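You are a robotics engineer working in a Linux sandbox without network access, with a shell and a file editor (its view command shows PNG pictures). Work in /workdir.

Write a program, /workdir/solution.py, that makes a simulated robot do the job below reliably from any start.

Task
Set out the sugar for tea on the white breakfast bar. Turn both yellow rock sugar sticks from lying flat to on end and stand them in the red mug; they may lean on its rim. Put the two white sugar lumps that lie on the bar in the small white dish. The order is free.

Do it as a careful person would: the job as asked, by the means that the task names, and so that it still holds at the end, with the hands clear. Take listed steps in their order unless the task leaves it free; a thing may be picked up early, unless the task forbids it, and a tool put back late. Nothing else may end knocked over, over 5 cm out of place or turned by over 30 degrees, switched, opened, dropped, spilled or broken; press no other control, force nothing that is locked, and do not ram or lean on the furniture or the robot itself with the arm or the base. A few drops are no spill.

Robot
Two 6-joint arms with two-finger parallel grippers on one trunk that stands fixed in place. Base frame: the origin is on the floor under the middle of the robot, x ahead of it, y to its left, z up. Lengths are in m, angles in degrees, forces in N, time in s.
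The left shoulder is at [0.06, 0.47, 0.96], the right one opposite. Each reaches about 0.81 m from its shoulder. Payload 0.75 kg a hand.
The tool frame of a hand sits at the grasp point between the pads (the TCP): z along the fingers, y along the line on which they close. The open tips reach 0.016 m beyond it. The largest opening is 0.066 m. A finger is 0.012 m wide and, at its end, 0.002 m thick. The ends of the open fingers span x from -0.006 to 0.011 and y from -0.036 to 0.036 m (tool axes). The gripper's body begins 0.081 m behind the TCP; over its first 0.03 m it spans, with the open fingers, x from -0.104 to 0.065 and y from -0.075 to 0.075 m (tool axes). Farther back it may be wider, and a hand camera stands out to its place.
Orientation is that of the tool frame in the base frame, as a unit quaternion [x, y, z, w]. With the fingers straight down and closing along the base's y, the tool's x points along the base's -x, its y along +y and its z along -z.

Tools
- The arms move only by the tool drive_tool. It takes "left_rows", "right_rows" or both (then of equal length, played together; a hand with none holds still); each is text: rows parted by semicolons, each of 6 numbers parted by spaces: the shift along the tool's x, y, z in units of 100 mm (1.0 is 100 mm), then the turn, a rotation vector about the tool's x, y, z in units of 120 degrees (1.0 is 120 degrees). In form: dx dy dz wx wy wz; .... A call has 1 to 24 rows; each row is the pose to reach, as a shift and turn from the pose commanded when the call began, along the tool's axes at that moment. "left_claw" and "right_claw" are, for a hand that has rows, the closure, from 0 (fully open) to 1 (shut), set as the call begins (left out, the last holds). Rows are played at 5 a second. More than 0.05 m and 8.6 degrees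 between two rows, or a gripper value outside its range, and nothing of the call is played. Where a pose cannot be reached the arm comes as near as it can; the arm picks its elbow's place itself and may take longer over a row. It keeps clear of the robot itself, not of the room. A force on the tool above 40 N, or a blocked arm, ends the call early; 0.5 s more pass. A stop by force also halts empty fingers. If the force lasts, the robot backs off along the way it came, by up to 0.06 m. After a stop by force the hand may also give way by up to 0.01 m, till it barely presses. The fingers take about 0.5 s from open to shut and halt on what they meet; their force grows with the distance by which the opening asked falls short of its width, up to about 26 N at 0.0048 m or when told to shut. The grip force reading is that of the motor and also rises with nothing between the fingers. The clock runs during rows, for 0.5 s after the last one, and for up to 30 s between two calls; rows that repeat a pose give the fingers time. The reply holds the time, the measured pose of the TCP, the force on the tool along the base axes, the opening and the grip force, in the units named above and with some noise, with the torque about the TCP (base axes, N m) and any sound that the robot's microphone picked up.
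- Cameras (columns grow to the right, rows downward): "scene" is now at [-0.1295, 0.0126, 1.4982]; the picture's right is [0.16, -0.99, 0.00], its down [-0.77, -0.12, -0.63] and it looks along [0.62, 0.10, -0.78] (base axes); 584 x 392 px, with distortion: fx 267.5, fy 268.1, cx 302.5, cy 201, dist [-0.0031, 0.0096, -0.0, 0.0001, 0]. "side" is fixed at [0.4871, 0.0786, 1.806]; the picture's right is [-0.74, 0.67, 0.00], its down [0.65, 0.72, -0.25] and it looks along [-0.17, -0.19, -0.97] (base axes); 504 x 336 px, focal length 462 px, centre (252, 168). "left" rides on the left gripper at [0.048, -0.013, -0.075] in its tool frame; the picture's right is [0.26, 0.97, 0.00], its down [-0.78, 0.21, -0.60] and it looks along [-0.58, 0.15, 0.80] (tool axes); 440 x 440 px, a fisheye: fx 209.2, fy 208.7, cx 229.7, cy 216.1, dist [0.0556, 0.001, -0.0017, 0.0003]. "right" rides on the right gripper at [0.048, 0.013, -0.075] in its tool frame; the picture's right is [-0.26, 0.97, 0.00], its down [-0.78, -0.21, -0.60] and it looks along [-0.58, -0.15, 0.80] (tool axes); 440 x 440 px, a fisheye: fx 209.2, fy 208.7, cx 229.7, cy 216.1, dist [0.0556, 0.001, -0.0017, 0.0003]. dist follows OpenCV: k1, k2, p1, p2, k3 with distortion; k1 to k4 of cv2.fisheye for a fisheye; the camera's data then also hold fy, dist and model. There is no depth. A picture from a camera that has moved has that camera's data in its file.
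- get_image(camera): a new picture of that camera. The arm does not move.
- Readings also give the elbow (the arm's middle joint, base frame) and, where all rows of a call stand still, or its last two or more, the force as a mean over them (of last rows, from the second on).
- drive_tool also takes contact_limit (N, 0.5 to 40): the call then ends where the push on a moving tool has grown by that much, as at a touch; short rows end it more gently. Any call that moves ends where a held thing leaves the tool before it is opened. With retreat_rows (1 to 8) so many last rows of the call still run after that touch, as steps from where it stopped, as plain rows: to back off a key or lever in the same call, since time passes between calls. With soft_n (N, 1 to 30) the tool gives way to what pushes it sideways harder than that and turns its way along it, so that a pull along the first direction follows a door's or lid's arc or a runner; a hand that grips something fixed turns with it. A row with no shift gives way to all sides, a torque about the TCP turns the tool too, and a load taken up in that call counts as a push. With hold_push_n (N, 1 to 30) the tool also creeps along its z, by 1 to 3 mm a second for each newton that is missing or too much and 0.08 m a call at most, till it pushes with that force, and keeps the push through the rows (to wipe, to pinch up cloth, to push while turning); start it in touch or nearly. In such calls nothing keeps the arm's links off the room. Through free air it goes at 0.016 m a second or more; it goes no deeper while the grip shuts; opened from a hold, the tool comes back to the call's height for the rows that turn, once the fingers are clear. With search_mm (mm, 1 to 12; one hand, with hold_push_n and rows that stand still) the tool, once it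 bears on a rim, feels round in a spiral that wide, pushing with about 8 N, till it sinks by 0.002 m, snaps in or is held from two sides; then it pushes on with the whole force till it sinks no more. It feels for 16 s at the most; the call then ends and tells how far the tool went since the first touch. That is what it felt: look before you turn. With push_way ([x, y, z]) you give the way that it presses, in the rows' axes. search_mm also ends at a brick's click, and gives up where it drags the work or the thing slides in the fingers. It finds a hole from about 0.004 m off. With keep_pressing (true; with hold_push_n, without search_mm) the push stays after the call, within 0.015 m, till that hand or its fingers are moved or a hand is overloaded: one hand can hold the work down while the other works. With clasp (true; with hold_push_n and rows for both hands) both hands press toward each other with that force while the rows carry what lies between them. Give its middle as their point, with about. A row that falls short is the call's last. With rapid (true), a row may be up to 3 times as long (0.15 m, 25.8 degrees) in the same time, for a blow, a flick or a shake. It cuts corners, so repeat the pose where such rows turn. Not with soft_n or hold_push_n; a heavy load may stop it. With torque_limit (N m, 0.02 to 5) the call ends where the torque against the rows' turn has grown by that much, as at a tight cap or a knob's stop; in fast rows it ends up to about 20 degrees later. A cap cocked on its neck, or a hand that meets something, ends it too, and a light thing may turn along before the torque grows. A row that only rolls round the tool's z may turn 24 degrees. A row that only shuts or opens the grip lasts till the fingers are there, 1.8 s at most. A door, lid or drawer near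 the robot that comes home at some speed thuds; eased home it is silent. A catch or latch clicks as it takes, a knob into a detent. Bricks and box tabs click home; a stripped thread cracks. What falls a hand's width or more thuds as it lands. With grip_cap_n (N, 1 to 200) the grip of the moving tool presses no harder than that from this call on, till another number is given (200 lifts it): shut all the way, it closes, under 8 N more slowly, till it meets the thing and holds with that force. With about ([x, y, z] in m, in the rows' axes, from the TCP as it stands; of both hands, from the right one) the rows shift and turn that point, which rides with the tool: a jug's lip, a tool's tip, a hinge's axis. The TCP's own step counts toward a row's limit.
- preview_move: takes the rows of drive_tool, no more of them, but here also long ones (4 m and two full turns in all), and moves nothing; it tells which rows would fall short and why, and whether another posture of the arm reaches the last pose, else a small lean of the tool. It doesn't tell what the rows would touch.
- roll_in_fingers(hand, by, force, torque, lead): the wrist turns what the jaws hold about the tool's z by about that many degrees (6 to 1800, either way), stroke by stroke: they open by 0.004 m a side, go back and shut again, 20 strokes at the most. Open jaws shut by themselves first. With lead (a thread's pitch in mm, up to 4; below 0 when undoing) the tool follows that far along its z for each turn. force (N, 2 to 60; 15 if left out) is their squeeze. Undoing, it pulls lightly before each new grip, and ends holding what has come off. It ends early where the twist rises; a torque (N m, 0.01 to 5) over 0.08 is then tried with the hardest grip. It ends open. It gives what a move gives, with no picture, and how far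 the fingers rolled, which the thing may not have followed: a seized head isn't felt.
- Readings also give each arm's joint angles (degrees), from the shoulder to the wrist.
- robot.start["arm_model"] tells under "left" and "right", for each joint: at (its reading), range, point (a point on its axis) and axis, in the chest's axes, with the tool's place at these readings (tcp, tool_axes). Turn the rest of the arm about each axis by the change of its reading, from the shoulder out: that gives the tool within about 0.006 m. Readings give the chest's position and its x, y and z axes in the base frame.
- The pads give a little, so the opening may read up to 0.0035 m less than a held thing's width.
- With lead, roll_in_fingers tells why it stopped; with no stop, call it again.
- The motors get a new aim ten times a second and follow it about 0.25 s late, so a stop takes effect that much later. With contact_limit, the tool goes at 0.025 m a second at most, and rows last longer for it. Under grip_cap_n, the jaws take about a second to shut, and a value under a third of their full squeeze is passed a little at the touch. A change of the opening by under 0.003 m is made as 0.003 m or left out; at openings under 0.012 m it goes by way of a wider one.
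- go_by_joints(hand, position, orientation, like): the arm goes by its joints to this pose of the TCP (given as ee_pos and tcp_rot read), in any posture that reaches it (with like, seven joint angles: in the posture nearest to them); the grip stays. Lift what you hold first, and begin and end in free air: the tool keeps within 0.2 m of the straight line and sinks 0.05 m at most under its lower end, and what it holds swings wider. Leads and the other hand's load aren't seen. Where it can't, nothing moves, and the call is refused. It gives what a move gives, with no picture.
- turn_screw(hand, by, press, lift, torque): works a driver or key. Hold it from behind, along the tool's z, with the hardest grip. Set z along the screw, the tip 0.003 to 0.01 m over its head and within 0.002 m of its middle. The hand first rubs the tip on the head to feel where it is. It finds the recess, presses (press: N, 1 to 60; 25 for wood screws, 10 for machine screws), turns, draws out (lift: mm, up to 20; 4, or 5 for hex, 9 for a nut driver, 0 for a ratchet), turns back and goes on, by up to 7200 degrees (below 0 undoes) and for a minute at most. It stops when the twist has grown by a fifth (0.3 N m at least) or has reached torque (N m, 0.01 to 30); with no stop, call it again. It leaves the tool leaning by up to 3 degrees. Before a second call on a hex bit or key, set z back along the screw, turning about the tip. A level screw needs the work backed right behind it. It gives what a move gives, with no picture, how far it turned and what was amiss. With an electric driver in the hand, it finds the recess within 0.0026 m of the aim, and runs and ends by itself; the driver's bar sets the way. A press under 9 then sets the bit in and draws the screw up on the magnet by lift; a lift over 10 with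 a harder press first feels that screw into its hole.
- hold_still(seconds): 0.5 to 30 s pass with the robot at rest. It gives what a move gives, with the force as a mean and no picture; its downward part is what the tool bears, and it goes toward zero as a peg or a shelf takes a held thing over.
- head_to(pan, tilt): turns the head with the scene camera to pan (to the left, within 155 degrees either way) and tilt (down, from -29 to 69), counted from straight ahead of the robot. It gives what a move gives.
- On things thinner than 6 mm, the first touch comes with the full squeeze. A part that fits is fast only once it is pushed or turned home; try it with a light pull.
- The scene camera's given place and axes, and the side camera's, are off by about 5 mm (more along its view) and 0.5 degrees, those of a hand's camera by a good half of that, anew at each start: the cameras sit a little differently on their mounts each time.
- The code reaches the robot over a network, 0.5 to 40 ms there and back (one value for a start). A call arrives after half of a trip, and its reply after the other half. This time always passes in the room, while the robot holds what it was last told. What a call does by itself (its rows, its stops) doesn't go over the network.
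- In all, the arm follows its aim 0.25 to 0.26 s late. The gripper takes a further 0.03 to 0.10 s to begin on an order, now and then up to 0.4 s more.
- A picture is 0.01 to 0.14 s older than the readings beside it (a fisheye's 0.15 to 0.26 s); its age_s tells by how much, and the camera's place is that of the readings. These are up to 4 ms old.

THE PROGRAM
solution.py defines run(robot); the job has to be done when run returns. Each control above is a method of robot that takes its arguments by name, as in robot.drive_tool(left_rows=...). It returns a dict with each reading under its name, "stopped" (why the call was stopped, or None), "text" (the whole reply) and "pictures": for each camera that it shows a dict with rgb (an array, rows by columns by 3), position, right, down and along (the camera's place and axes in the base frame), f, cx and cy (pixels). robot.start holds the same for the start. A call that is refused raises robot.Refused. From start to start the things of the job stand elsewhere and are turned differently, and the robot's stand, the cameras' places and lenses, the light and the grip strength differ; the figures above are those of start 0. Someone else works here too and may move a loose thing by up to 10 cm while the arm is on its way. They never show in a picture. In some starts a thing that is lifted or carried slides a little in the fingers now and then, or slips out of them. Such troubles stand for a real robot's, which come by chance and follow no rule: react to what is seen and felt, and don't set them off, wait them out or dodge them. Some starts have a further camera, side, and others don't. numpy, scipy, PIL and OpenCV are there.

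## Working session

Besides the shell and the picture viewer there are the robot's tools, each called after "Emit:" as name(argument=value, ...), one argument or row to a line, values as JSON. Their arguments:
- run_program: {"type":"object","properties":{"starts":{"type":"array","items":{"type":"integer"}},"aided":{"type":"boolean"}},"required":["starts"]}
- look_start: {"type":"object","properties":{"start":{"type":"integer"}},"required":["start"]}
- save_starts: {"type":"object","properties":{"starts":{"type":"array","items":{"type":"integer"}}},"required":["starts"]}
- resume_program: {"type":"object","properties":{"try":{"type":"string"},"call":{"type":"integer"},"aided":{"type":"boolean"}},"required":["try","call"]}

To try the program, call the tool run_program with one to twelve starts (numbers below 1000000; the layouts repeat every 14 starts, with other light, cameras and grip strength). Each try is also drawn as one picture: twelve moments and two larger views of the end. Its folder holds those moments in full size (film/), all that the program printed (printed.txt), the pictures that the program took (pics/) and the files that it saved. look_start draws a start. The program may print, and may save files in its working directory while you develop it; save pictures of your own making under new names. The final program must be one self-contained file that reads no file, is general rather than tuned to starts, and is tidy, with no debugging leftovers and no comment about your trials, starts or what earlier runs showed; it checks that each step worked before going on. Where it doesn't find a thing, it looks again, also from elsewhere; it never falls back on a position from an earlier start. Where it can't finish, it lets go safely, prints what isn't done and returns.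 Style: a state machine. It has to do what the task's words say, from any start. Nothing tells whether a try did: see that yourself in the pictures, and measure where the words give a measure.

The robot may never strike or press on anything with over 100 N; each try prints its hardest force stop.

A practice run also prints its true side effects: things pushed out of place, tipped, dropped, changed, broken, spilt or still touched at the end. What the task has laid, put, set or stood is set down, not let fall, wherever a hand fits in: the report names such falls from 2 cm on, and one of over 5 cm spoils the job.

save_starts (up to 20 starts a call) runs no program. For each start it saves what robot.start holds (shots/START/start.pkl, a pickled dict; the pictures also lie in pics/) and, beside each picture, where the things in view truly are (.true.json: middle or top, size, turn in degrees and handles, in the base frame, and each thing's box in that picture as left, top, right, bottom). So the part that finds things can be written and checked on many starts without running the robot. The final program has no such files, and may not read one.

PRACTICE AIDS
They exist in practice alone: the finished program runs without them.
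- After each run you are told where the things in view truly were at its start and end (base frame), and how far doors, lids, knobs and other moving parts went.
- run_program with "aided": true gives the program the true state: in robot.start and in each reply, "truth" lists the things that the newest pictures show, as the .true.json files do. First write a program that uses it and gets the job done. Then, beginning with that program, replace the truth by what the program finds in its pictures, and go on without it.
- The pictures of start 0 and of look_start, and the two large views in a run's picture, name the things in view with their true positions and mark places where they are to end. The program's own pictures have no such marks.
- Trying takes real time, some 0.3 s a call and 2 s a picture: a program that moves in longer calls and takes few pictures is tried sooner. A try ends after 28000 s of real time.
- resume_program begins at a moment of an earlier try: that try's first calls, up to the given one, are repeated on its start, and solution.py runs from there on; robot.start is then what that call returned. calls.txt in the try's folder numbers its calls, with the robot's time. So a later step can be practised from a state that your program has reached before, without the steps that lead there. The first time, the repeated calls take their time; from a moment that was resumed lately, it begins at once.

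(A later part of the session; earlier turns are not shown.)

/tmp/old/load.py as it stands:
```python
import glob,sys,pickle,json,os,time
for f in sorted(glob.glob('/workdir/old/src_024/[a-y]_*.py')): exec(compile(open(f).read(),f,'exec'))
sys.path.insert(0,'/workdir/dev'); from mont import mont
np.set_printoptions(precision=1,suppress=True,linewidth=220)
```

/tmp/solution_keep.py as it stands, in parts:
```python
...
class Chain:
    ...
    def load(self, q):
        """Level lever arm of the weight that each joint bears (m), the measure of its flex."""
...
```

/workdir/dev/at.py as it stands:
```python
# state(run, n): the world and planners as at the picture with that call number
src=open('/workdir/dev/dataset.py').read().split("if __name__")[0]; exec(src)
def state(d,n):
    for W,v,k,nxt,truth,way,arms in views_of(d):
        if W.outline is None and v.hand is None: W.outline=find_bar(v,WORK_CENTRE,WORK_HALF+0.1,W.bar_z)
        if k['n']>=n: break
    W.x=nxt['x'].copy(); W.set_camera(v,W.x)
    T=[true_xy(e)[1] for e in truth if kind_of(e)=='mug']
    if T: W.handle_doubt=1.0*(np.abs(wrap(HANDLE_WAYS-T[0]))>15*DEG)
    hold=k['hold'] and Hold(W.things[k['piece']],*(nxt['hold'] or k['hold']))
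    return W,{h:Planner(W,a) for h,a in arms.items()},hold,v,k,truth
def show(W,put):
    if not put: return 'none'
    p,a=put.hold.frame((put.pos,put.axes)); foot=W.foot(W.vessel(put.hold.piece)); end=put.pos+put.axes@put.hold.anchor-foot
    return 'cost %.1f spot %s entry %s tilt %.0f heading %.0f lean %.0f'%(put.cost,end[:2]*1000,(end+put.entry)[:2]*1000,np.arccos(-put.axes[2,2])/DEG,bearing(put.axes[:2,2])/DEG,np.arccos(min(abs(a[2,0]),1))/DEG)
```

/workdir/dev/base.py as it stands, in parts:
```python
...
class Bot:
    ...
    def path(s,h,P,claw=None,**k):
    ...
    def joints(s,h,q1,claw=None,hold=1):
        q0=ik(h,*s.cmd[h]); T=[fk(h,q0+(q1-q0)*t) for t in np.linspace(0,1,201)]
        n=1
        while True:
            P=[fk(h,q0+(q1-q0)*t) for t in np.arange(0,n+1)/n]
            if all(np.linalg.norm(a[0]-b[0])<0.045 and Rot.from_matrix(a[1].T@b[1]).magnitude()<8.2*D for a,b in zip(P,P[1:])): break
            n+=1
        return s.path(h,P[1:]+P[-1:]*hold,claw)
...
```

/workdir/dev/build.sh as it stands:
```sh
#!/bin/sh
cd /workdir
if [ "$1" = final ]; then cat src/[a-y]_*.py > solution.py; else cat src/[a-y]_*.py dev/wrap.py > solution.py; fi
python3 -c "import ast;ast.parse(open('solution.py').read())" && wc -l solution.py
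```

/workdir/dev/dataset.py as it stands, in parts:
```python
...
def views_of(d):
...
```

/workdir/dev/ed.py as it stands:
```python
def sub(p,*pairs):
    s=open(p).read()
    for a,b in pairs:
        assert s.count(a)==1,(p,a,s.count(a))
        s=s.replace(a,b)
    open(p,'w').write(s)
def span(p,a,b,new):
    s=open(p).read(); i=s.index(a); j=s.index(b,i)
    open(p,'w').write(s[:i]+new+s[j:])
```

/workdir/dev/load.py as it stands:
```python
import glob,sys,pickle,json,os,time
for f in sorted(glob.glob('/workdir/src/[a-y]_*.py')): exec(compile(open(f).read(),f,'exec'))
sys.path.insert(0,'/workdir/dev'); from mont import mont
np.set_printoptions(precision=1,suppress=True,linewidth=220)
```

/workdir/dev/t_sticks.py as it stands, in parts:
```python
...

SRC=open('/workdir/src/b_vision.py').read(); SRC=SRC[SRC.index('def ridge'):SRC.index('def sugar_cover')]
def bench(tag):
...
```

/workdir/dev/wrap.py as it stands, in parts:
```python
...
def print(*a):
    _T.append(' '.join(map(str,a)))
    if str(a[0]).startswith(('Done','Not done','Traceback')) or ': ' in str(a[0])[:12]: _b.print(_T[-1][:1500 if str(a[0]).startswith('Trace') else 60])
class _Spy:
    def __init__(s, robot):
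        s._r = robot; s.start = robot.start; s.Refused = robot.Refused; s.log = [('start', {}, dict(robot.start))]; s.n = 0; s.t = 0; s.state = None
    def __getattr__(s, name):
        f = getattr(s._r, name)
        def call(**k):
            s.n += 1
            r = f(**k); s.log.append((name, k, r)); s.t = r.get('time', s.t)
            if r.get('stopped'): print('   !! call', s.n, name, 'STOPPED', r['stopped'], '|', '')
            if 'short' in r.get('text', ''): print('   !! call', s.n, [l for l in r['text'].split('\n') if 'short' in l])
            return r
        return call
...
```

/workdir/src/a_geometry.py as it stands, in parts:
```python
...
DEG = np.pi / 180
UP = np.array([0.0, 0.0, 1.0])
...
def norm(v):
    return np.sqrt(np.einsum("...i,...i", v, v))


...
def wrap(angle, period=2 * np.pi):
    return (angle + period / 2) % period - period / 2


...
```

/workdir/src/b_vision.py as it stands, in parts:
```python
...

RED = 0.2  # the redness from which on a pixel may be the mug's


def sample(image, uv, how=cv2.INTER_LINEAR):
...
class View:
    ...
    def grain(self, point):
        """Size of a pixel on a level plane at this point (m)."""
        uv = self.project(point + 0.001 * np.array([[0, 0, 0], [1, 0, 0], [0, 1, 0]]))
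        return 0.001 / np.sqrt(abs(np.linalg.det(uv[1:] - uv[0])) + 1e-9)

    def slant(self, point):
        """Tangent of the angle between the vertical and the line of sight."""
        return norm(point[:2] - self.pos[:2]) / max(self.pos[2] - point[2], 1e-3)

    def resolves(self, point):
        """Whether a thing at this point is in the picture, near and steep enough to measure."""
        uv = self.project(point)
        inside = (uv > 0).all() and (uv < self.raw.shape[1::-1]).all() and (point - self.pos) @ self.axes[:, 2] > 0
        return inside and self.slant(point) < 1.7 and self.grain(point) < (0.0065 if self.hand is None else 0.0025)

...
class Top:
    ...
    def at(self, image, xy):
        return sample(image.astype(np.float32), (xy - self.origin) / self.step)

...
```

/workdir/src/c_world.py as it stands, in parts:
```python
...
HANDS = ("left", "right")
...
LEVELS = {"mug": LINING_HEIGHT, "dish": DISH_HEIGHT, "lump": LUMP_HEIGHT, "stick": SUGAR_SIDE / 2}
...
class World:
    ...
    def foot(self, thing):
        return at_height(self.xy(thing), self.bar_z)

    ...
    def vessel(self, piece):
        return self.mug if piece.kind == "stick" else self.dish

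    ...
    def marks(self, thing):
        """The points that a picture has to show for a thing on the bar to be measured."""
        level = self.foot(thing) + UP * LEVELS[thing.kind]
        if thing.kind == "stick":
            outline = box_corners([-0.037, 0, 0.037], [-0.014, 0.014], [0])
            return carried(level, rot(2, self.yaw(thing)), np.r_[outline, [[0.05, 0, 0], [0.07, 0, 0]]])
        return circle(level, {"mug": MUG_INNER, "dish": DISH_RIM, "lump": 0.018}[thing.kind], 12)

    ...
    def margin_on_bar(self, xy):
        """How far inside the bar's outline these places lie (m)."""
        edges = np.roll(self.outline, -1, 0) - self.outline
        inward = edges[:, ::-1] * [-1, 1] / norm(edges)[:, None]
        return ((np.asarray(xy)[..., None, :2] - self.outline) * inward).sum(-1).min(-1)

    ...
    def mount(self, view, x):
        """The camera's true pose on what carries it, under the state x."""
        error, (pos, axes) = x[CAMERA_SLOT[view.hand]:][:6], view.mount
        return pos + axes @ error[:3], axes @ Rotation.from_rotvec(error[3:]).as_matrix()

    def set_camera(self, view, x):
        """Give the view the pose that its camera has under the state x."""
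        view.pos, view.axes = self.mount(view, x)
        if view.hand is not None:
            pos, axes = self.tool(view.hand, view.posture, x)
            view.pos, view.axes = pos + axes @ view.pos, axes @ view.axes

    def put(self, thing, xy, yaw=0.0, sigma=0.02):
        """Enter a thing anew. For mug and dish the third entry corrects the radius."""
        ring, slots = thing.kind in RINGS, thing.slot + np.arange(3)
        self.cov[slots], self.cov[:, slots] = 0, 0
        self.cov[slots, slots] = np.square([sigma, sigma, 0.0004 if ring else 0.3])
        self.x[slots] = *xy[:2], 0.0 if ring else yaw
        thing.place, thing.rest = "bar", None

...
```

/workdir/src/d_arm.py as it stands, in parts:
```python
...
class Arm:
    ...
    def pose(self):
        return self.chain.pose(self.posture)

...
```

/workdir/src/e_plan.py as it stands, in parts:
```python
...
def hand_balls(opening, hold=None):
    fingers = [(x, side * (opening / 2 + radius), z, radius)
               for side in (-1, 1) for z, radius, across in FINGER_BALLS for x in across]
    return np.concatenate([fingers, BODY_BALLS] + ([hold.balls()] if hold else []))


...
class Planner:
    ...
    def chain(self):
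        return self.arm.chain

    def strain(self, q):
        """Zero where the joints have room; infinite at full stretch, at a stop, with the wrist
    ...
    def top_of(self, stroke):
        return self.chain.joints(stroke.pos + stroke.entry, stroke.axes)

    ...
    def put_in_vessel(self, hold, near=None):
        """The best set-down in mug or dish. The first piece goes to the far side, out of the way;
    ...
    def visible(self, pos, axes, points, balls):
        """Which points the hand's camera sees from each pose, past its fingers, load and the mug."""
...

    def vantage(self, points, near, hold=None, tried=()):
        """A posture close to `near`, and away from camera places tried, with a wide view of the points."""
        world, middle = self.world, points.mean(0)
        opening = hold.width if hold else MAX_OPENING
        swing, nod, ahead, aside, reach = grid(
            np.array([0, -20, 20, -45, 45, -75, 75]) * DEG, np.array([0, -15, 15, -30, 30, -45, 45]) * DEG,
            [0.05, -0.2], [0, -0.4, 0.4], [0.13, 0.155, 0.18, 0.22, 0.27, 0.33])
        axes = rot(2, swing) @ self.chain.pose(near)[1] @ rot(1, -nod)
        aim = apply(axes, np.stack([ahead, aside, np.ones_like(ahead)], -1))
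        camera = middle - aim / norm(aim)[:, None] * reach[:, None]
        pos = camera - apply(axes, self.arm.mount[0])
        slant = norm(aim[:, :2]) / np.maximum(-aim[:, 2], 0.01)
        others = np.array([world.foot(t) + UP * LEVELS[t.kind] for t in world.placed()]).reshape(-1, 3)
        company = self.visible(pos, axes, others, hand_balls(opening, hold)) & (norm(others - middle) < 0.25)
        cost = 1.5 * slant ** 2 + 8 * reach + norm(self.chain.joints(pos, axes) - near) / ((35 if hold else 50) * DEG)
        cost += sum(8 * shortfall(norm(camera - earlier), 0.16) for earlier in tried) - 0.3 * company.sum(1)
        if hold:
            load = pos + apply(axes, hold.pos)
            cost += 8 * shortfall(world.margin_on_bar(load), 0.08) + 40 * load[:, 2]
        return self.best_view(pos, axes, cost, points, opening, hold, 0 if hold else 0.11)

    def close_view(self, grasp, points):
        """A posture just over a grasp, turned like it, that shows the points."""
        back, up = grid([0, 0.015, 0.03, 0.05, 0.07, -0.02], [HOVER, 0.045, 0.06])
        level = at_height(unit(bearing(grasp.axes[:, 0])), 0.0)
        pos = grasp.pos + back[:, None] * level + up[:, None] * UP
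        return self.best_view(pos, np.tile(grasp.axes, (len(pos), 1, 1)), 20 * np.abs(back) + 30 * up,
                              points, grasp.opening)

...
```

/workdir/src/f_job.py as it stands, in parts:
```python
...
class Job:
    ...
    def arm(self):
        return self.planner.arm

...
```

View /tmp/m.png

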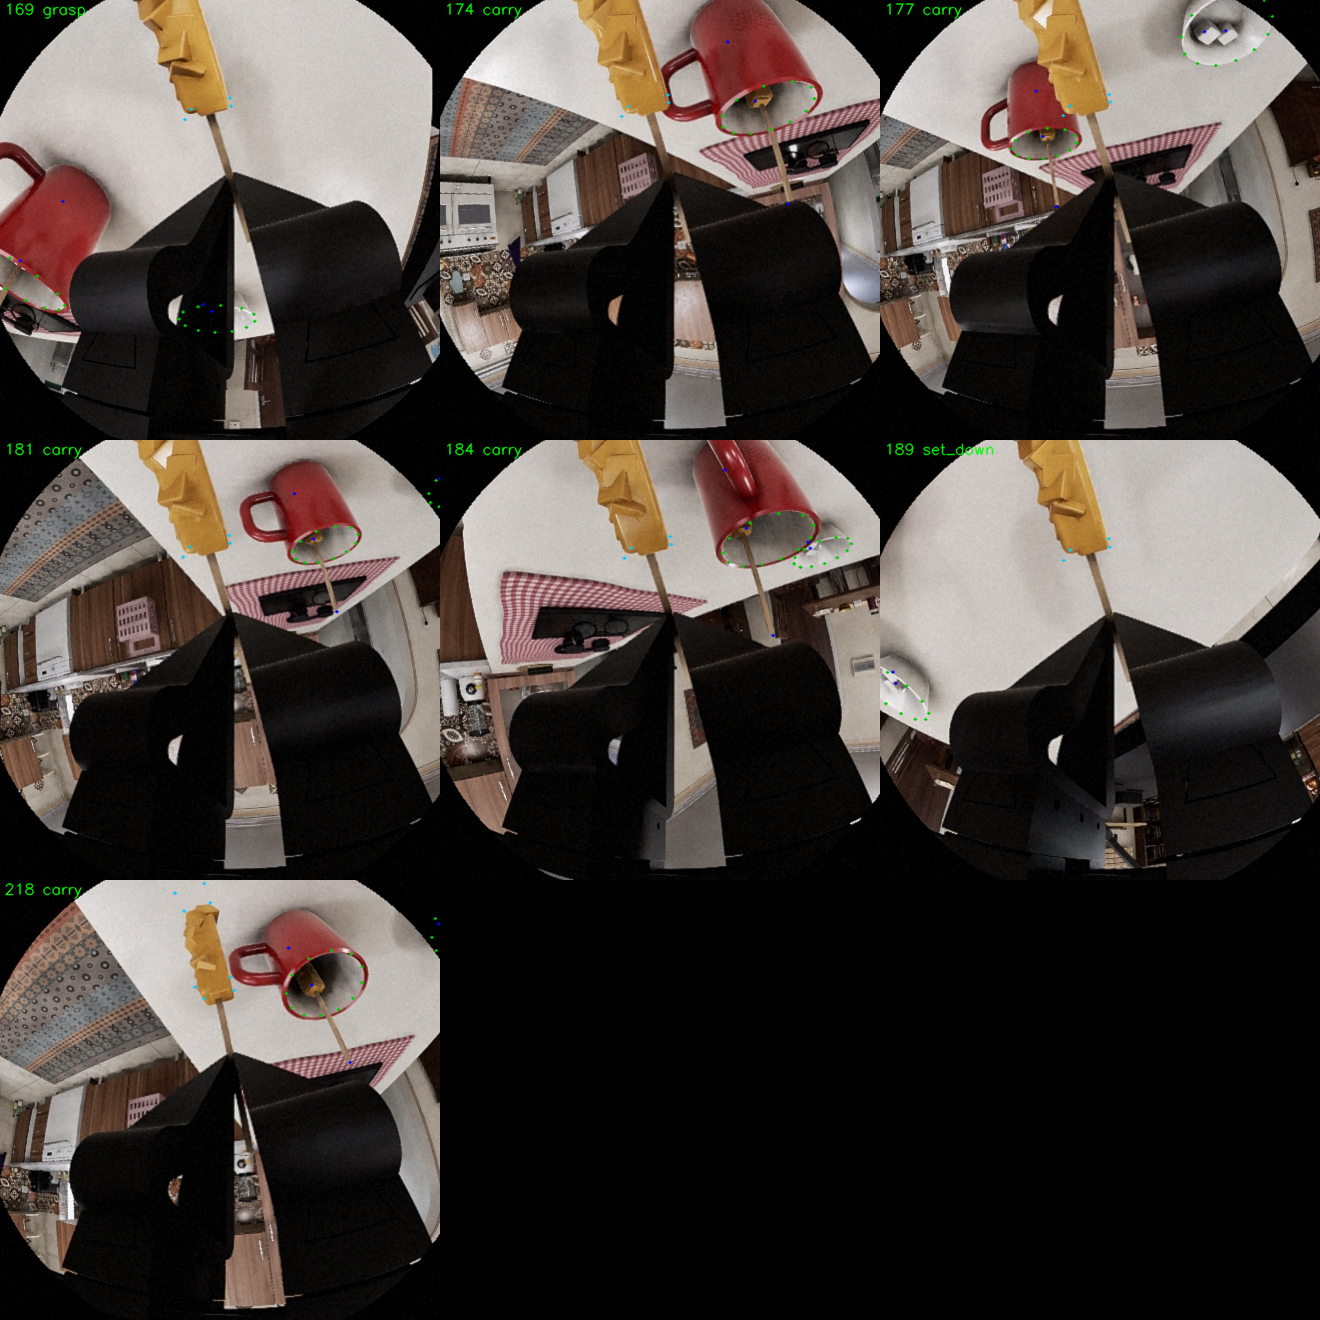

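```bash
cd /workdir && export OMP_NUM_THREADS=1 && cat > dev/t_slant.py <<'EOF'
exec(open('/workdir/dev/dataset.py').read().split("if __name__")[0])
R={}
for d in sys.argv[1:]:
    for W,v,k,nxt,truth,way,arms in views_of(d):
        if not v.hand or k['state'] not in('carry','confirm','inspect') or k['piece'] is None: continue
        W.x=nxt['x'].copy(); W.set_camera(v,W.x); p=W.things[k['piece']]
        t=p if k['state']=='inspect' else W.vessel(p)
        R.setdefault((k['state'],t.kind),[]).append(v.slant(W.foot(t)+UP*LEVELS[t.kind]))
        if k['state']=='carry' and R[(k['state'],t.kind)][-1]>1.3: print(d[5:],k['n'],t.kind,'%.2f'%R[(k['state'],t.kind)][-1])
for k,r in R.items(): print(k,len(r),np.round(np.percentile(r,[10,50,90,100])*100))
EOF
python3 dev/t_slant.py runs/024_* runs/022_*; cat runs/024_start533/calls.txt | sed -n 1,22p | cut -c1-140
```

```text
024_start505 23 dish 1.52
024_start505 167 mug 1.52
024_start506 68 mug 1.33
024_start506 105 dish 1.58
024_start506 138 mug 2.16
024_start506 141 mug 2.06
024_start506 145 mug 2.01
024_start506 148 mug 1.71
024_start506 185 mug 1.47
024_start510 93 mug 1.69
024_start510 96 mug 1.62
024_start510 134 mug 1.47
024_start513 128 mug 1.36
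024_start516 95 mug 2.01
024_start516 141 mug 1.69
024_start519 64 dish 1.54
024_start519 99 dish 1.33
024_start519 217 mug 1.37
024_start519 224 mug 1.39
024_start520 86 dish 1.46
024_start520 174 mug 2.14
024_start520 177 mug 2.00
024_start520 181 mug 2.01
024_start520 184 mug 1.96
024_start527 95 mug 1.68
024_start527 138 mug 1.35
024_start533 128 dish 1.50
022_start407 22 dish 1.56
022_start407 157 mug 1.63
022_start408 60 dish 1.32
022_start408 137 mug 1.30
022_start408 178 mug 1.71
022_start408 190 mug 1.73
022_start408 202 mug 1.56
022_start408 214 mug 1.39
022_start412 93 mug 1.36
022_start412 130 mug 1.41
022_start413 146 mug 2.00
022_start413 149 mug 2.03
022_start413 152 mug 1.97
022_start413 155 mug 1.95
022_start415 94 mug 2.03
022_start415 97 mug 1.99
022_start415 155 mug 1.63
022_start416 165 mug 1.74
022_start416 168 mug 1.72
022_start416 171 mug 1.59
022_start418 94 mug 1.73
022_start418 97 mug 1.62
022_start418 136 mug 2.07
022_start418 139 mug 2.07
022_start418 142 mug 2.00
022_start421 70 dish 1.47
('inspect', 'lump') 79 [ 24.  50.  93. 108.]
('carry', 'dish') 50 [ 72. 102. 147. 158.]
('confirm', 'dish') 49 [ 71.  76. 133. 142.]
('inspect', 'stick') 97 [10. 41. 66. 99.]
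('carry', 'mug') 72 [ 85. 140. 201. 216.]
('confirm', 'mug') 49 [ 39.  76. 131. 137.]
1 3.9 s drive_tool
2 7.4 s drive_tool
3 8.7 s head_to
4 8.7 s get_image
5 9.2 s get_image
6 28.6 s drive_tool
7 28.6 s get_image
8 31.1 s drive_tool
9 36.4 s drive_tool
10 38.2 s drive_tool
11 38.2 s get_image
12 42.7 s drive_tool
13 42.7 s get_image
14 45.7 s drive_tool
15 45.7 s get_image
16 48.9 s drive_tool
17 48.9 s get_image
18 51.1 s drive_tool
19 56.5 s drive_tool
20 57.4 s drive_tool
21 57.5 s get_image
22 63.4 s drive_tool
```

```bash
cd /workdir && export OMP_NUM_THREADS=1 && cat > dev/t_vant.py <<'EOF'
exec(open('/workdir/dev/at.py').read())
SRC=open('/workdir/src/e_plan.py').read()
import textwrap
body=textwrap.dedent(SRC[SRC.index('    def vantage'):SRC.index('    def close_view')])
def variant(extra):
    g=dict(globals()); exec(body.replace('cost = 1.5 * slant ** 2','cost = %s + 1.5 * slant ** 2'%extra),g); return g['vantage']
for spec in sys.argv[1:]:
    d,n=spec.split(':'); W,P,hold,v,k,truth=state(glob.glob('runs/02[24]*start'+d)[-1],int(n)); pl=P[k['hand']]
    vessel=W.vessel(hold.piece); put=pl.put_in_vessel(hold); near=pl.top_of(put)
    for extra in ('0','30*np.maximum(slant-1.3,0)','30*np.maximum(slant-1.45,0)'):
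        tried=[]; out=''
        for _ in range(2):
            q=variant(extra)(pl,W.marks(vessel),near,hold,tried); pos,axes=pl.chain.pose(q); cam=pos+axes@pl.arm.mount[0]; m=W.marks(vessel).mean(0); tried.append(cam)
            out+=' | slant %.2f dist %.2f load z %.0f margin %.0f vis %.2f elbow %.0f strain %.1f dq %.0f'%(norm((cam-m)[:2])/(cam-m)[2],norm(cam-m),((pos+axes@hold.pos)[2]-W.bar_z)*1000,W.margin_on_bar(pos+axes@hold.pos)*1000,pl.visible(pos[None],axes[None],W.marks(vessel),hand_balls(hold.width,hold)).mean(),q[2]/DEG,pl.strain(q),norm(q-near)/DEG)
        print(spec,'top z %.0f'%(((put.pos+put.entry+put.axes@hold.pos)[2]-W.bar_z)*1000),out)
EOF
python3 dev/t_vant.py 520:174 516:95 510:93 413:146 415:94 418:136 505:23 408:178
```

```text
520:174 top z 133  | slant 2.00 dist 0.15 load z 83 margin 128 vis 1.00 elbow 69 strain 0.0 dq 61 | slant 2.00 dist 0.22 load z 112 margin 141 vis 1.00 elbow 56 strain 0.0 dq 73
520:174 top z 133  | slant 1.23 dist 0.13 load z 96 margin 123 vis 0.58 elbow 57 strain 0.0 dq 65 | slant 1.23 dist 0.27 load z 184 margin 107 vis 0.75 elbow 72 strain 0.0 dq 71
520:174 top z 133  | slant 1.23 dist 0.13 load z 96 margin 123 vis 0.58 elbow 57 strain 0.0 dq 65 | slant 1.23 dist 0.27 load z 184 margin 107 vis 0.75 elbow 72 strain 0.0 dq 71
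516:95 top z 134  | slant 2.00 dist 0.22 load z 99 margin 157 vis 1.00 elbow 46 strain 0.0 dq 46 | slant 1.23 dist 0.27 load z 171 margin 163 vis 1.00 elbow 41 strain 0.7 dq 77
516:95 top z 134  | slant 1.23 dist 0.27 load z 171 margin 163 vis 1.00 elbow 41 strain 0.7 dq 77 | slant 1.23 dist 0.33 load z 209 margin 124 vis 1.00 elbow 45 strain 0.1 dq 61
516:95 top z 134  | slant 1.23 dist 0.27 load z 171 margin 163 vis 1.00 elbow 41 strain 0.7 dq 77 | slant 1.23 dist 0.33 load z 209 margin 124 vis 1.00 elbow 45 strain 0.1 dq 61
510:93 top z 133  | slant 1.66 dist 0.13 load z 73 margin 91 vis 1.00 elbow 79 strain 0.0 dq 70 | slant 1.66 dist 0.18 load z 99 margin 100 vis 1.00 elbow 106 strain 0.0 dq 64
510:93 top z 133  | slant 1.05 dist 0.16 load z 113 margin 117 vis 0.67 elbow 87 strain 0.0 dq 62 | slant 1.05 dist 0.13 load z 95 margin 127 vis 0.58 elbow 53 strain 0.0 dq 86
510:93 top z 133  | slant 1.05 dist 0.16 load z 113 margin 117 vis 0.67 elbow 87 strain 0.0 dq 62 | slant 1.05 dist 0.13 load z 95 margin 127 vis 0.58 elbow 53 strain 0.0 dq 86
413:146 top z 133  | slant 2.00 dist 0.13 load z 73 margin 89 vis 1.00 elbow 72 strain 0.0 dq 72 | slant 2.00 dist 0.22 load z 113 margin 80 vis 1.00 elbow 76 strain 0.0 dq 69
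413:146 top z 133  | slant 1.23 dist 0.16 load z 112 margin 84 vis 0.67 elbow 69 strain 0.0 dq 74 | slant 1.23 dist 0.15 load z 112 margin 128 vis 0.58 elbow 55 strain 0.0 dq 83
413:146 top z 133  | slant 1.23 dist 0.16 load z 112 margin 84 vis 0.67 elbow 69 strain 0.0 dq 74 | slant 1.23 dist 0.15 load z 112 margin 128 vis 0.58 elbow 55 strain 0.0 dq 83
415:94 top z 134  | slant 2.00 dist 0.18 load z 86 margin 140 vis 1.00 elbow 43 strain 0.3 dq 54 | slant 2.00 dist 0.18 load z 86 margin 207 vis 1.00 elbow 46 strain 0.1 dq 125
415:94 top z 134  | slant 1.23 dist 0.27 load z 176 margin 122 vis 0.83 elbow 46 strain 0.0 dq 64 | slant 1.23 dist 0.33 load z 214 margin 159 vis 1.00 elbow 60 strain 0.0 dq 93
415:94 top z 134  | slant 1.23 dist 0.27 load z 176 margin 122 vis 0.83 elbow 46 strain 0.0 dq 64 | slant 1.23 dist 0.33 load z 214 margin 159 vis 1.00 elbow 60 strain 0.0 dq 93
418:136 top z 134  | slant 2.00 dist 0.22 load z 99 margin 150 vis 1.00 elbow 56 strain 0.0 dq 46 | slant 2.08 dist 0.27 load z 138 margin 141 vis 1.00 elbow 58 strain 0.0 dq 33
418:136 top z 134  | slant 1.23 dist 0.27 load z 171 margin 130 vis 0.75 elbow 45 strain 0.1 dq 57 | slant 1.23 dist 0.33 load z 209 margin 111 vis 1.00 elbow 45 strain 0.1 dq 91
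418:136 top z 134  | slant 1.23 dist 0.27 load z 171 margin 130 vis 0.75 elbow 45 strain 0.1 dq 57 | slant 1.23 dist 0.33 load z 209 margin 111 vis 1.00 elbow 45 strain 0.1 dq 91
505:23 top z 55  | slant 1.50 dist 0.18 load z 99 margin 59 vis 1.00 elbow 49 strain 0.0 dq 26 | slant 1.71 dist 0.15 load z 103 margin 125 vis 1.00 elbow 55 strain 0.2 dq 24
505:23 top z 55  | slant 1.05 dist 0.27 load z 185 margin 95 vis 1.00 elbow 48 strain 0.0 dq 49 | slant 1.50 dist 0.18 load z 99 margin 59 vis 1.00 elbow 49 strain 0.0 dq 26
505:23 top z 55  | slant 1.50 dist 0.18 load z 99 margin 59 vis 1.00 elbow 49 strain 0.0 dq 26 | slant 1.05 dist 0.27 load z 185 margin 95 vis 1.00 elbow 48 strain 0.0 dq 49
408:178 top z 133  | slant 2.00 dist 0.15 load z 84 margin 134 vis 1.00 elbow 69 strain 0.0 dq 61 | slant 2.00 dist 0.22 load z 113 margin 148 vis 1.00 elbow 56 strain 0.0 dq 73
408:178 top z 133  | slant 1.23 dist 0.13 load z 97 margin 130 vis 0.58 elbow 57 strain 0.0 dq 65 | slant 1.23 dist 0.27 load z 185 margin 111 vis 0.75 elbow 72 strain 0.0 dq 71
408:178 top z 133  | slant 1.23 dist 0.13 load z 97 margin 130 vis 0.58 elbow 57 strain 0.0 dq 65 | slant 1.23 dist 0.27 load z 185 margin 111 vis 0.75 elbow 72 strain 0.0 dq 71
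```

```bash
cd /workdir && export OMP_NUM_THREADS=1 && python3 - <<'EOF'
import sys; sys.path.insert(0,'dev')
from ed import *
sub('src/e_plan.py',('''            np.array([0, -20, 20, -45, 45, -75, 75]) * DEG, np.array([0, -15, 15, -30, 30, -45, 45]) * DEG,
            [0.05, -0.2], [0, -0.4, 0.4], [0.13, 0.155, 0.18, 0.22, 0.27, 0.33])
''','''            np.array([0, -20, 20, -45, 45, -75, 75]) * DEG, np.arange(-60, 46, 7.5) * DEG,
            [0.05, -0.2], [0, -0.4, 0.4, -0.6, 0.6], [0.13, 0.155, 0.18, 0.22, 0.27, 0.33])
'''))
EOF
sed -i "s/for extra in .*/for extra in ('30*np.maximum(slant-1.4,0)',):/" dev/t_vant.py; time python3 dev/t_vant.py 520:174 516:95 510:93 413:146 415:94 418:136 505:23 408:178 505:167 519:64 504:130 507:100
```

```text
520:174 top z 133  | slant 1.19 dist 0.13 load z 88 margin 130 vis 1.00 elbow 44 strain 0.2 dq 86 | slant 1.19 dist 0.15 load z 104 margin 71 vis 1.00 elbow 50 strain 0.0 dq 147
516:95 top z 134  | slant 1.39 dist 0.27 load z 158 margin 154 vis 1.00 elbow 47 strain 0.0 dq 54 | slant 1.39 dist 0.27 load z 158 margin 139 vis 1.00 elbow 42 strain 0.6 dq 82
510:93 top z 133  | slant 1.18 dist 0.16 load z 98 margin 105 vis 1.00 elbow 91 strain 0.0 dq 77 | slant 1.02 dist 0.13 load z 88 margin 106 vis 1.00 elbow 49 strain 0.0 dq 101
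413:146 top z 133  | slant 1.19 dist 0.13 load z 89 margin 89 vis 1.00 elbow 73 strain 0.0 dq 80 | slant 0.95 dist 0.18 load z 136 margin 150 vis 1.00 elbow 47 strain 0.0 dq 110
415:94 top z 134  | slant 1.39 dist 0.22 load z 134 margin 168 vis 1.00 elbow 45 strain 0.1 dq 60 | slant 1.39 dist 0.22 load z 134 margin 212 vis 1.00 elbow 44 strain 0.2 dq 89
418:136 top z 134  | slant 1.35 dist 0.33 load z 183 margin 59 vis 1.00 elbow 48 strain 0.0 dq 80 | slant 1.23 dist 0.33 load z 209 margin 111 vis 1.00 elbow 45 strain 0.1 dq 91
505:23 top z 55  | slant 1.18 dist 0.18 load z 128 margin 67 vis 1.00 elbow 49 strain 0.0 dq 21 | slant 1.33 dist 0.18 load z 120 margin 129 vis 1.00 elbow 44 strain 0.2 dq 23
408:178 top z 133  | slant 1.19 dist 0.15 load z 105 margin 133 vis 1.00 elbow 49 strain 0.0 dq 85 | slant 1.19 dist 0.16 load z 105 margin 78 vis 1.00 elbow 50 strain 0.0 dq 147
505:167 top z 133  | slant 1.41 dist 0.18 load z 99 margin 228 vis 1.00 elbow 44 strain 0.2 dq 17 | slant 1.21 dist 0.22 load z 116 margin 106 vis 1.00 elbow 47 strain 0.0 dq 34
519:64 top z 55  | slant 1.18 dist 0.18 load z 128 margin 66 vis 1.00 elbow 48 strain 0.0 dq 21 | slant 1.33 dist 0.18 load z 120 margin 129 vis 1.00 elbow 42 strain 0.5 dq 23
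504:130 top z 134  | slant 1.13 dist 0.15 load z 77 margin 100 vis 1.00 elbow 78 strain 0.0 dq 76 | slant 0.52 dist 0.15 load z 105 margin 50 vis 1.00 elbow 80 strain 0.0 dq 88
507:100 top z 134  | slant 1.00 dist 0.18 load z 106 margin 88 vis 1.00 elbow 71 strain 0.0 dq 34 | slant 0.85 dist 0.18 load z 109 margin 144 vis 1.00 elbow 53 strain 0.0 dq 92
real	0m39.659s
user	0m38.841s
sys	0m1.632s
```

```bash
cd /workdir && export OMP_NUM_THREADS=1 && python3 - <<'EOF'
import sys; sys.path.insert(0,'dev')
from ed import *
sub('src/b_vision.py',('''RED = 0.2  # the redness from which on a pixel may be the mug's
''','''RED = 0.2  # the redness from which on a pixel may be the mug's
STEEP_ENOUGH, TOO_FLAT = 1.5, 1.7  # slants of a line of sight
'''),('''        return inside and self.slant(point) < 1.7 and self.grain(point) < (0.0065 if self.hand is None else 0.0025)''',
'''        return inside and self.slant(point) < TOO_FLAT and self.grain(point) < (0.0025 if self.hand else 0.0065)'''))
sub('src/e_plan.py',('''        cost = 1.5 * slant ** 2 + 8 * reach + norm(self.chain.joints(pos, axes) - near) / ((35 if hold else 50) * DEG)
''','''        cost = 1.5 * slant ** 2 + 40 * np.maximum(slant - STEEP_ENOUGH, 0) + 8 * reach
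        cost += norm(self.chain.joints(pos, axes) - near) / ((35 if hold else 50) * DEG)
'''))
EOF
sed -i "s/for extra in .*/for extra in ('0',):/" dev/t_vant.py; time python3 dev/t_vant.py 520:174 516:95 510:93 413:146 415:94 418:136 505:23 408:178 505:167 519:64
cat >> dev/wrap.py <<'EOF'
EOF
dev/build.sh; python3 - <<'EOF'
import pickle
log=pickle.load(open('/workdir/runs/024_start533/log.pkl','rb'))
print([ (e[0],list(e[2].keys()),list(e[2].get('pictures',{}))) for e in log[:1]])
for e in log[1:30]:
    if e[0]!='note': print(e[0],list(e[2].get('pictures',{})), 'arm_model' in e[2])
EOF
```

```text
520:174 top z 133  | slant 1.19 dist 0.13 load z 88 margin 130 vis 1.00 elbow 44 strain 0.2 dq 86 | slant 1.19 dist 0.15 load z 104 margin 71 vis 1.00 elbow 50 strain 0.0 dq 147
516:95 top z 134  | slant 1.39 dist 0.27 load z 158 margin 154 vis 1.00 elbow 47 strain 0.0 dq 54 | slant 1.39 dist 0.27 load z 158 margin 139 vis 1.00 elbow 42 strain 0.6 dq 82
510:93 top z 133  | slant 1.18 dist 0.16 load z 98 margin 105 vis 1.00 elbow 91 strain 0.0 dq 77 | slant 1.02 dist 0.13 load z 88 margin 106 vis 1.00 elbow 49 strain 0.0 dq 101
413:146 top z 133  | slant 1.19 dist 0.13 load z 89 margin 89 vis 1.00 elbow 73 strain 0.0 dq 80 | slant 0.95 dist 0.18 load z 136 margin 150 vis 1.00 elbow 47 strain 0.0 dq 110
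415:94 top z 134  | slant 1.39 dist 0.22 load z 134 margin 168 vis 1.00 elbow 45 strain 0.1 dq 60 | slant 1.39 dist 0.22 load z 134 margin 212 vis 1.00 elbow 44 strain 0.2 dq 89
418:136 top z 134  | slant 1.52 dist 0.27 load z 141 margin 129 vis 1.00 elbow 51 strain 0.0 dq 62 | slant 1.52 dist 0.27 load z 141 margin 89 vis 1.00 elbow 52 strain 0.0 dq 86
505:23 top z 55  | slant 1.18 dist 0.18 load z 128 margin 67 vis 1.00 elbow 49 strain 0.0 dq 21 | slant 1.50 dist 0.22 load z 134 margin 160 vis 1.00 elbow 46 strain 0.0 dq 32
408:178 top z 133  | slant 1.19 dist 0.15 load z 105 margin 133 vis 1.00 elbow 49 strain 0.0 dq 85 | slant 1.19 dist 0.16 load z 105 margin 78 vis 1.00 elbow 50 strain 0.0 dq 147
505:167 top z 133  | slant 1.41 dist 0.18 load z 99 margin 228 vis 1.00 elbow 44 strain 0.2 dq 17 | slant 1.21 dist 0.22 load z 116 margin 106 vis 1.00 elbow 47 strain 0.0 dq 34
519:64 top z 55  | slant 1.18 dist 0.18 load z 128 margin 66 vis 1.00 elbow 48 strain 0.0 dq 21 | slant 1.50 dist 0.22 load z 134 margin 160 vis 1.00 elbow 45 strain 0.1 dq 32
2150 solution.py
[('start', ['stopped', 'text', 'time', 'left_ee_pos', 'left_tcp_rot', 'left_contact_force', 'left_wrist_torque', 'left_grip_width', 'left_finger_force', 'left_joint angles', 'left_elbow', 'right_ee_pos', 'right_tcp_rot', 'right_contact_force', 'right_wrist_torque', 'right_grip_width', 'right_finger_force', 'right_joint angles', 'right_elbow', 'chest position', 'chest axes', 'head pan, tilt', 'truth', 'pictures', 'arm_model'], ['scene', 'right', 'left', 'side'])]
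drive_tool [] False
drive_tool [] False
head_to [] False
get_image ['scene'] False
get_image ['scene'] False
drive_tool [] False
get_image ['right'] False
drive_tool [] False
drive_tool [] False
drive_tool [] False
get_image ['right'] False
drive_tool [] False
get_image ['right'] False
drive_tool [] False
get_image ['right'] False
drive_tool [] False
get_image ['right'] False
drive_tool [] False
drive_tool [] False
drive_tool [] False
get_image ['scene'] False
real	0m32.457s
user	0m31.978s
sys	0m1.165s
```

```bash
cd /workdir && python3 - <<'EOF'
import pickle,sys,json
sys.path.insert(0,'dev'); from ed import *
log=pickle.load(open('/workdir/runs/024_start533/log.pkl','rb'))
m=json.dumps(log[0][2]['arm_model'],default=lambda a:a.tolist())
sub('dev/wrap.py',('''        s._r = robot; s.start = robot.start; s.Refused = robot.Refused; s.log = [('start', {}, dict(robot.start))]''','''        st = dict(robot.start)
        if not all(h in st.get('pictures', {}) for h in HANDS):
            st['pictures'] = {c: robot.get_image(camera=c)['pictures'][c] for c in HANDS}
        st.setdefault('arm_model', _MODEL)
        s._r = robot; s.start = st; s.Refused = robot.Refused; s.log = [('start', {}, st)]'''),('class _Spy:','_MODEL = '+m+'\nclass _Spy:'))
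EOF
dev/build.sh
```

```text
2155 solution.py
```

Emit:
resume_program(
  try="024_start533",
  call=21,
  aided=true,
)

```text
start 533: the program crashed; ended at 57 s after 0 calls; force stops 0; side effects: none; picture: runs/026_start533/film.png
truly, at the start (base frame, m): rock sugar stick middle [0.497, -0.132, 0.903], turned -88.0 degrees; mug top [0.675, -0.133, 0.901], turned -105.0 degrees; rock sugar stick middle [0.504, -0.022, 0.903], turned 94.0 degrees; sugar lump middle [0.453, 0.141, 0.902], turned 79.0 degrees; ground walnut dish middle [0.697, 0.087, 0.911], turned -6.0 degrees; sugar lump middle [0.475, 0.06, 0.902], turned 172.0 degrees; mug middle [0.67, -0.151, 0.938], turned -105.0 degrees
truly, at the end (base frame, m): rock sugar stick middle [0.47, -0.053, 0.903], turned -90.0 degrees; mug top [0.675, -0.133, 0.901], turned -105.0 degrees; rock sugar stick middle [0.504, -0.022, 0.903], turned 94.0 degrees; sugar lump middle [0.453, 0.141, 0.902], turned 79.0 degrees; ground walnut dish middle [0.697, 0.087, 0.911], turned -6.0 degrees; sugar lump middle [0.475, 0.06, 0.902], turned 172.0 degrees
, in _run_module_as_main
  File "<frozen runpy>", line 88, in _run_code
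          ~~~~~~~~~~~~~~^^^^^^^^^^^^^^^
  File "<frozen runpy>", line 294, in run_path
  File "<frozen runpy>", line 98, in _run_module_code
  File "<frozen runpy>", line 88, in _run_code
  File "solution.py", line 2098, in <module>
    _MODEL = {"left": {"at": [59.73, 11.23, 0.0, 65.37, 0.04, 104.13, 59.61], "range": [[-175.0, 175.0], [-104.0, 70.0], [0.0, 0.0], [2.0, 178.0], [-175.0, 175.0], [-105.0, 126.0], [-175.0, 175.0]], "point": [[0.06, 0.47, -0.0481], [0.06, 0.47, 0.0], [0.06, 0.47, 0.0], [0.1189, 0.3691, 0.2827], [0.2169, 0.2011, 0.329], [0.266, 0.117, 0.3522], [0.2652, 0.1181, 0.2474]], "axis": [[0.0, 0.0, -1.0], [0.8637, 0.504, 0.0], [0.0, 0.0, 0.0], [0.8637, 0.504, 0.0], [-0.4903, 0.8402, -0.2317], [0.8638, 0.5039, -0.0007], [0.0071, -0.0106, 0.9999]], "slides": [false, false, false, false, false, false, false], "tcp": [0.2646, 0.1192, 0.1524], "tool_axes": [[-1.0, 0.0015, 0.0063], [0.0016, 0.9999, 0.0106], [-0.0063, 0.0106, -0.9999]]}, "right": {"at": [59.87, 12.98, 0.0, 62.92, 0.0, 104.84, 59.84], "range": [[-175.0, 175.0], [-104.0, 70.0], [0.0, 0.0], [2.0, 178.0], [-175.0, 175.0], [-105.0, 126.0], [-175.0, 175.0]], "point": [[0.06, -0.47, -0.048], [0.06, -0.47, 0.0], [0.06, -0.47, 0.0], [0.123, -0.3615, 0.2789], [0.2203, -0.1937, 0.3276], [0.269, -0.1099, 0.352], [0.2683, -0.111, 0.2473]], "axis": [[0.0, 0.0, 1.0], [-0.8649, 0.5019, 0.0], [0.0, 0.0, 0.0], [-0.8649, 0.5019, 0.0], [0.4868, 0.8389, 0.2435], [-0.8649, 0.5019, -0.0001], [-0.0065, -0.0112, -0.9999]], "slides": [false, false, false, false, false, false, false], "tcp": [0.2678, -0.1121, 0.1523], "tool_axes": [[-1.0, 0.0002, 0.0057], [0.0002, 0.9999, -0.0112], [-0.0057, -0.0112, -0.9999]]}}
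                                                                                                                                                                                                                                                                                                                                                                                                                                                                                                                                                                          ^^^^^
NameError: name 'false' is not defined. Did you mean: 'False'?
```

```bash
cd /workdir && sed -i '/^_MODEL/s/false/False/g' dev/wrap.py && dev/build.sh && python3 -c "import runpy; runpy.run_path('solution.py')"
```

```text
2155 solution.py
```

Emit:
resume_program(
  try="024_start533",
  call=21,
  aided=true,
)

```text
start 533: the program ran to its end; ended at 467 s after 209 calls; force stops 0; side effects: none; picture: runs/027_start533/film.png
truly, at the start (base frame, m): rock sugar stick middle [0.497, -0.132, 0.903], turned -88.0 degrees; mug top [0.675, -0.133, 0.901], turned -105.0 degrees; rock sugar stick middle [0.504, -0.022, 0.903], turned 94.0 degrees; sugar lump middle [0.453, 0.141, 0.902], turned 79.0 degrees; ground walnut dish middle [0.697, 0.087, 0.911], turned -6.0 degrees; sugar lump middle [0.475, 0.06, 0.902], turned 172.0 degrees; mug middle [0.67, -0.151, 0.938], turned -105.0 degrees
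truly, at the end (base frame, m): rock sugar stick middle [0.687, -0.121, 0.97], turned 104.0 degrees; mug top [0.675, -0.133, 0.901], turned -105.0 degrees; rock sugar stick middle [0.667, -0.147, 0.97], turned 134.0 degrees; sugar lump middle [0.711, 0.074, 0.906], turned 58.0 degrees; ground walnut dish middle [0.697, 0.087, 0.911], turned -6.0 degrees; sugar lump middle [0.697, 0.085, 0.906], turned 146.0 degrees
grasp: stopped in row 5 (right hand): the held thing left th
Done: both sticks stand in the mug and both lumps lie in the
```

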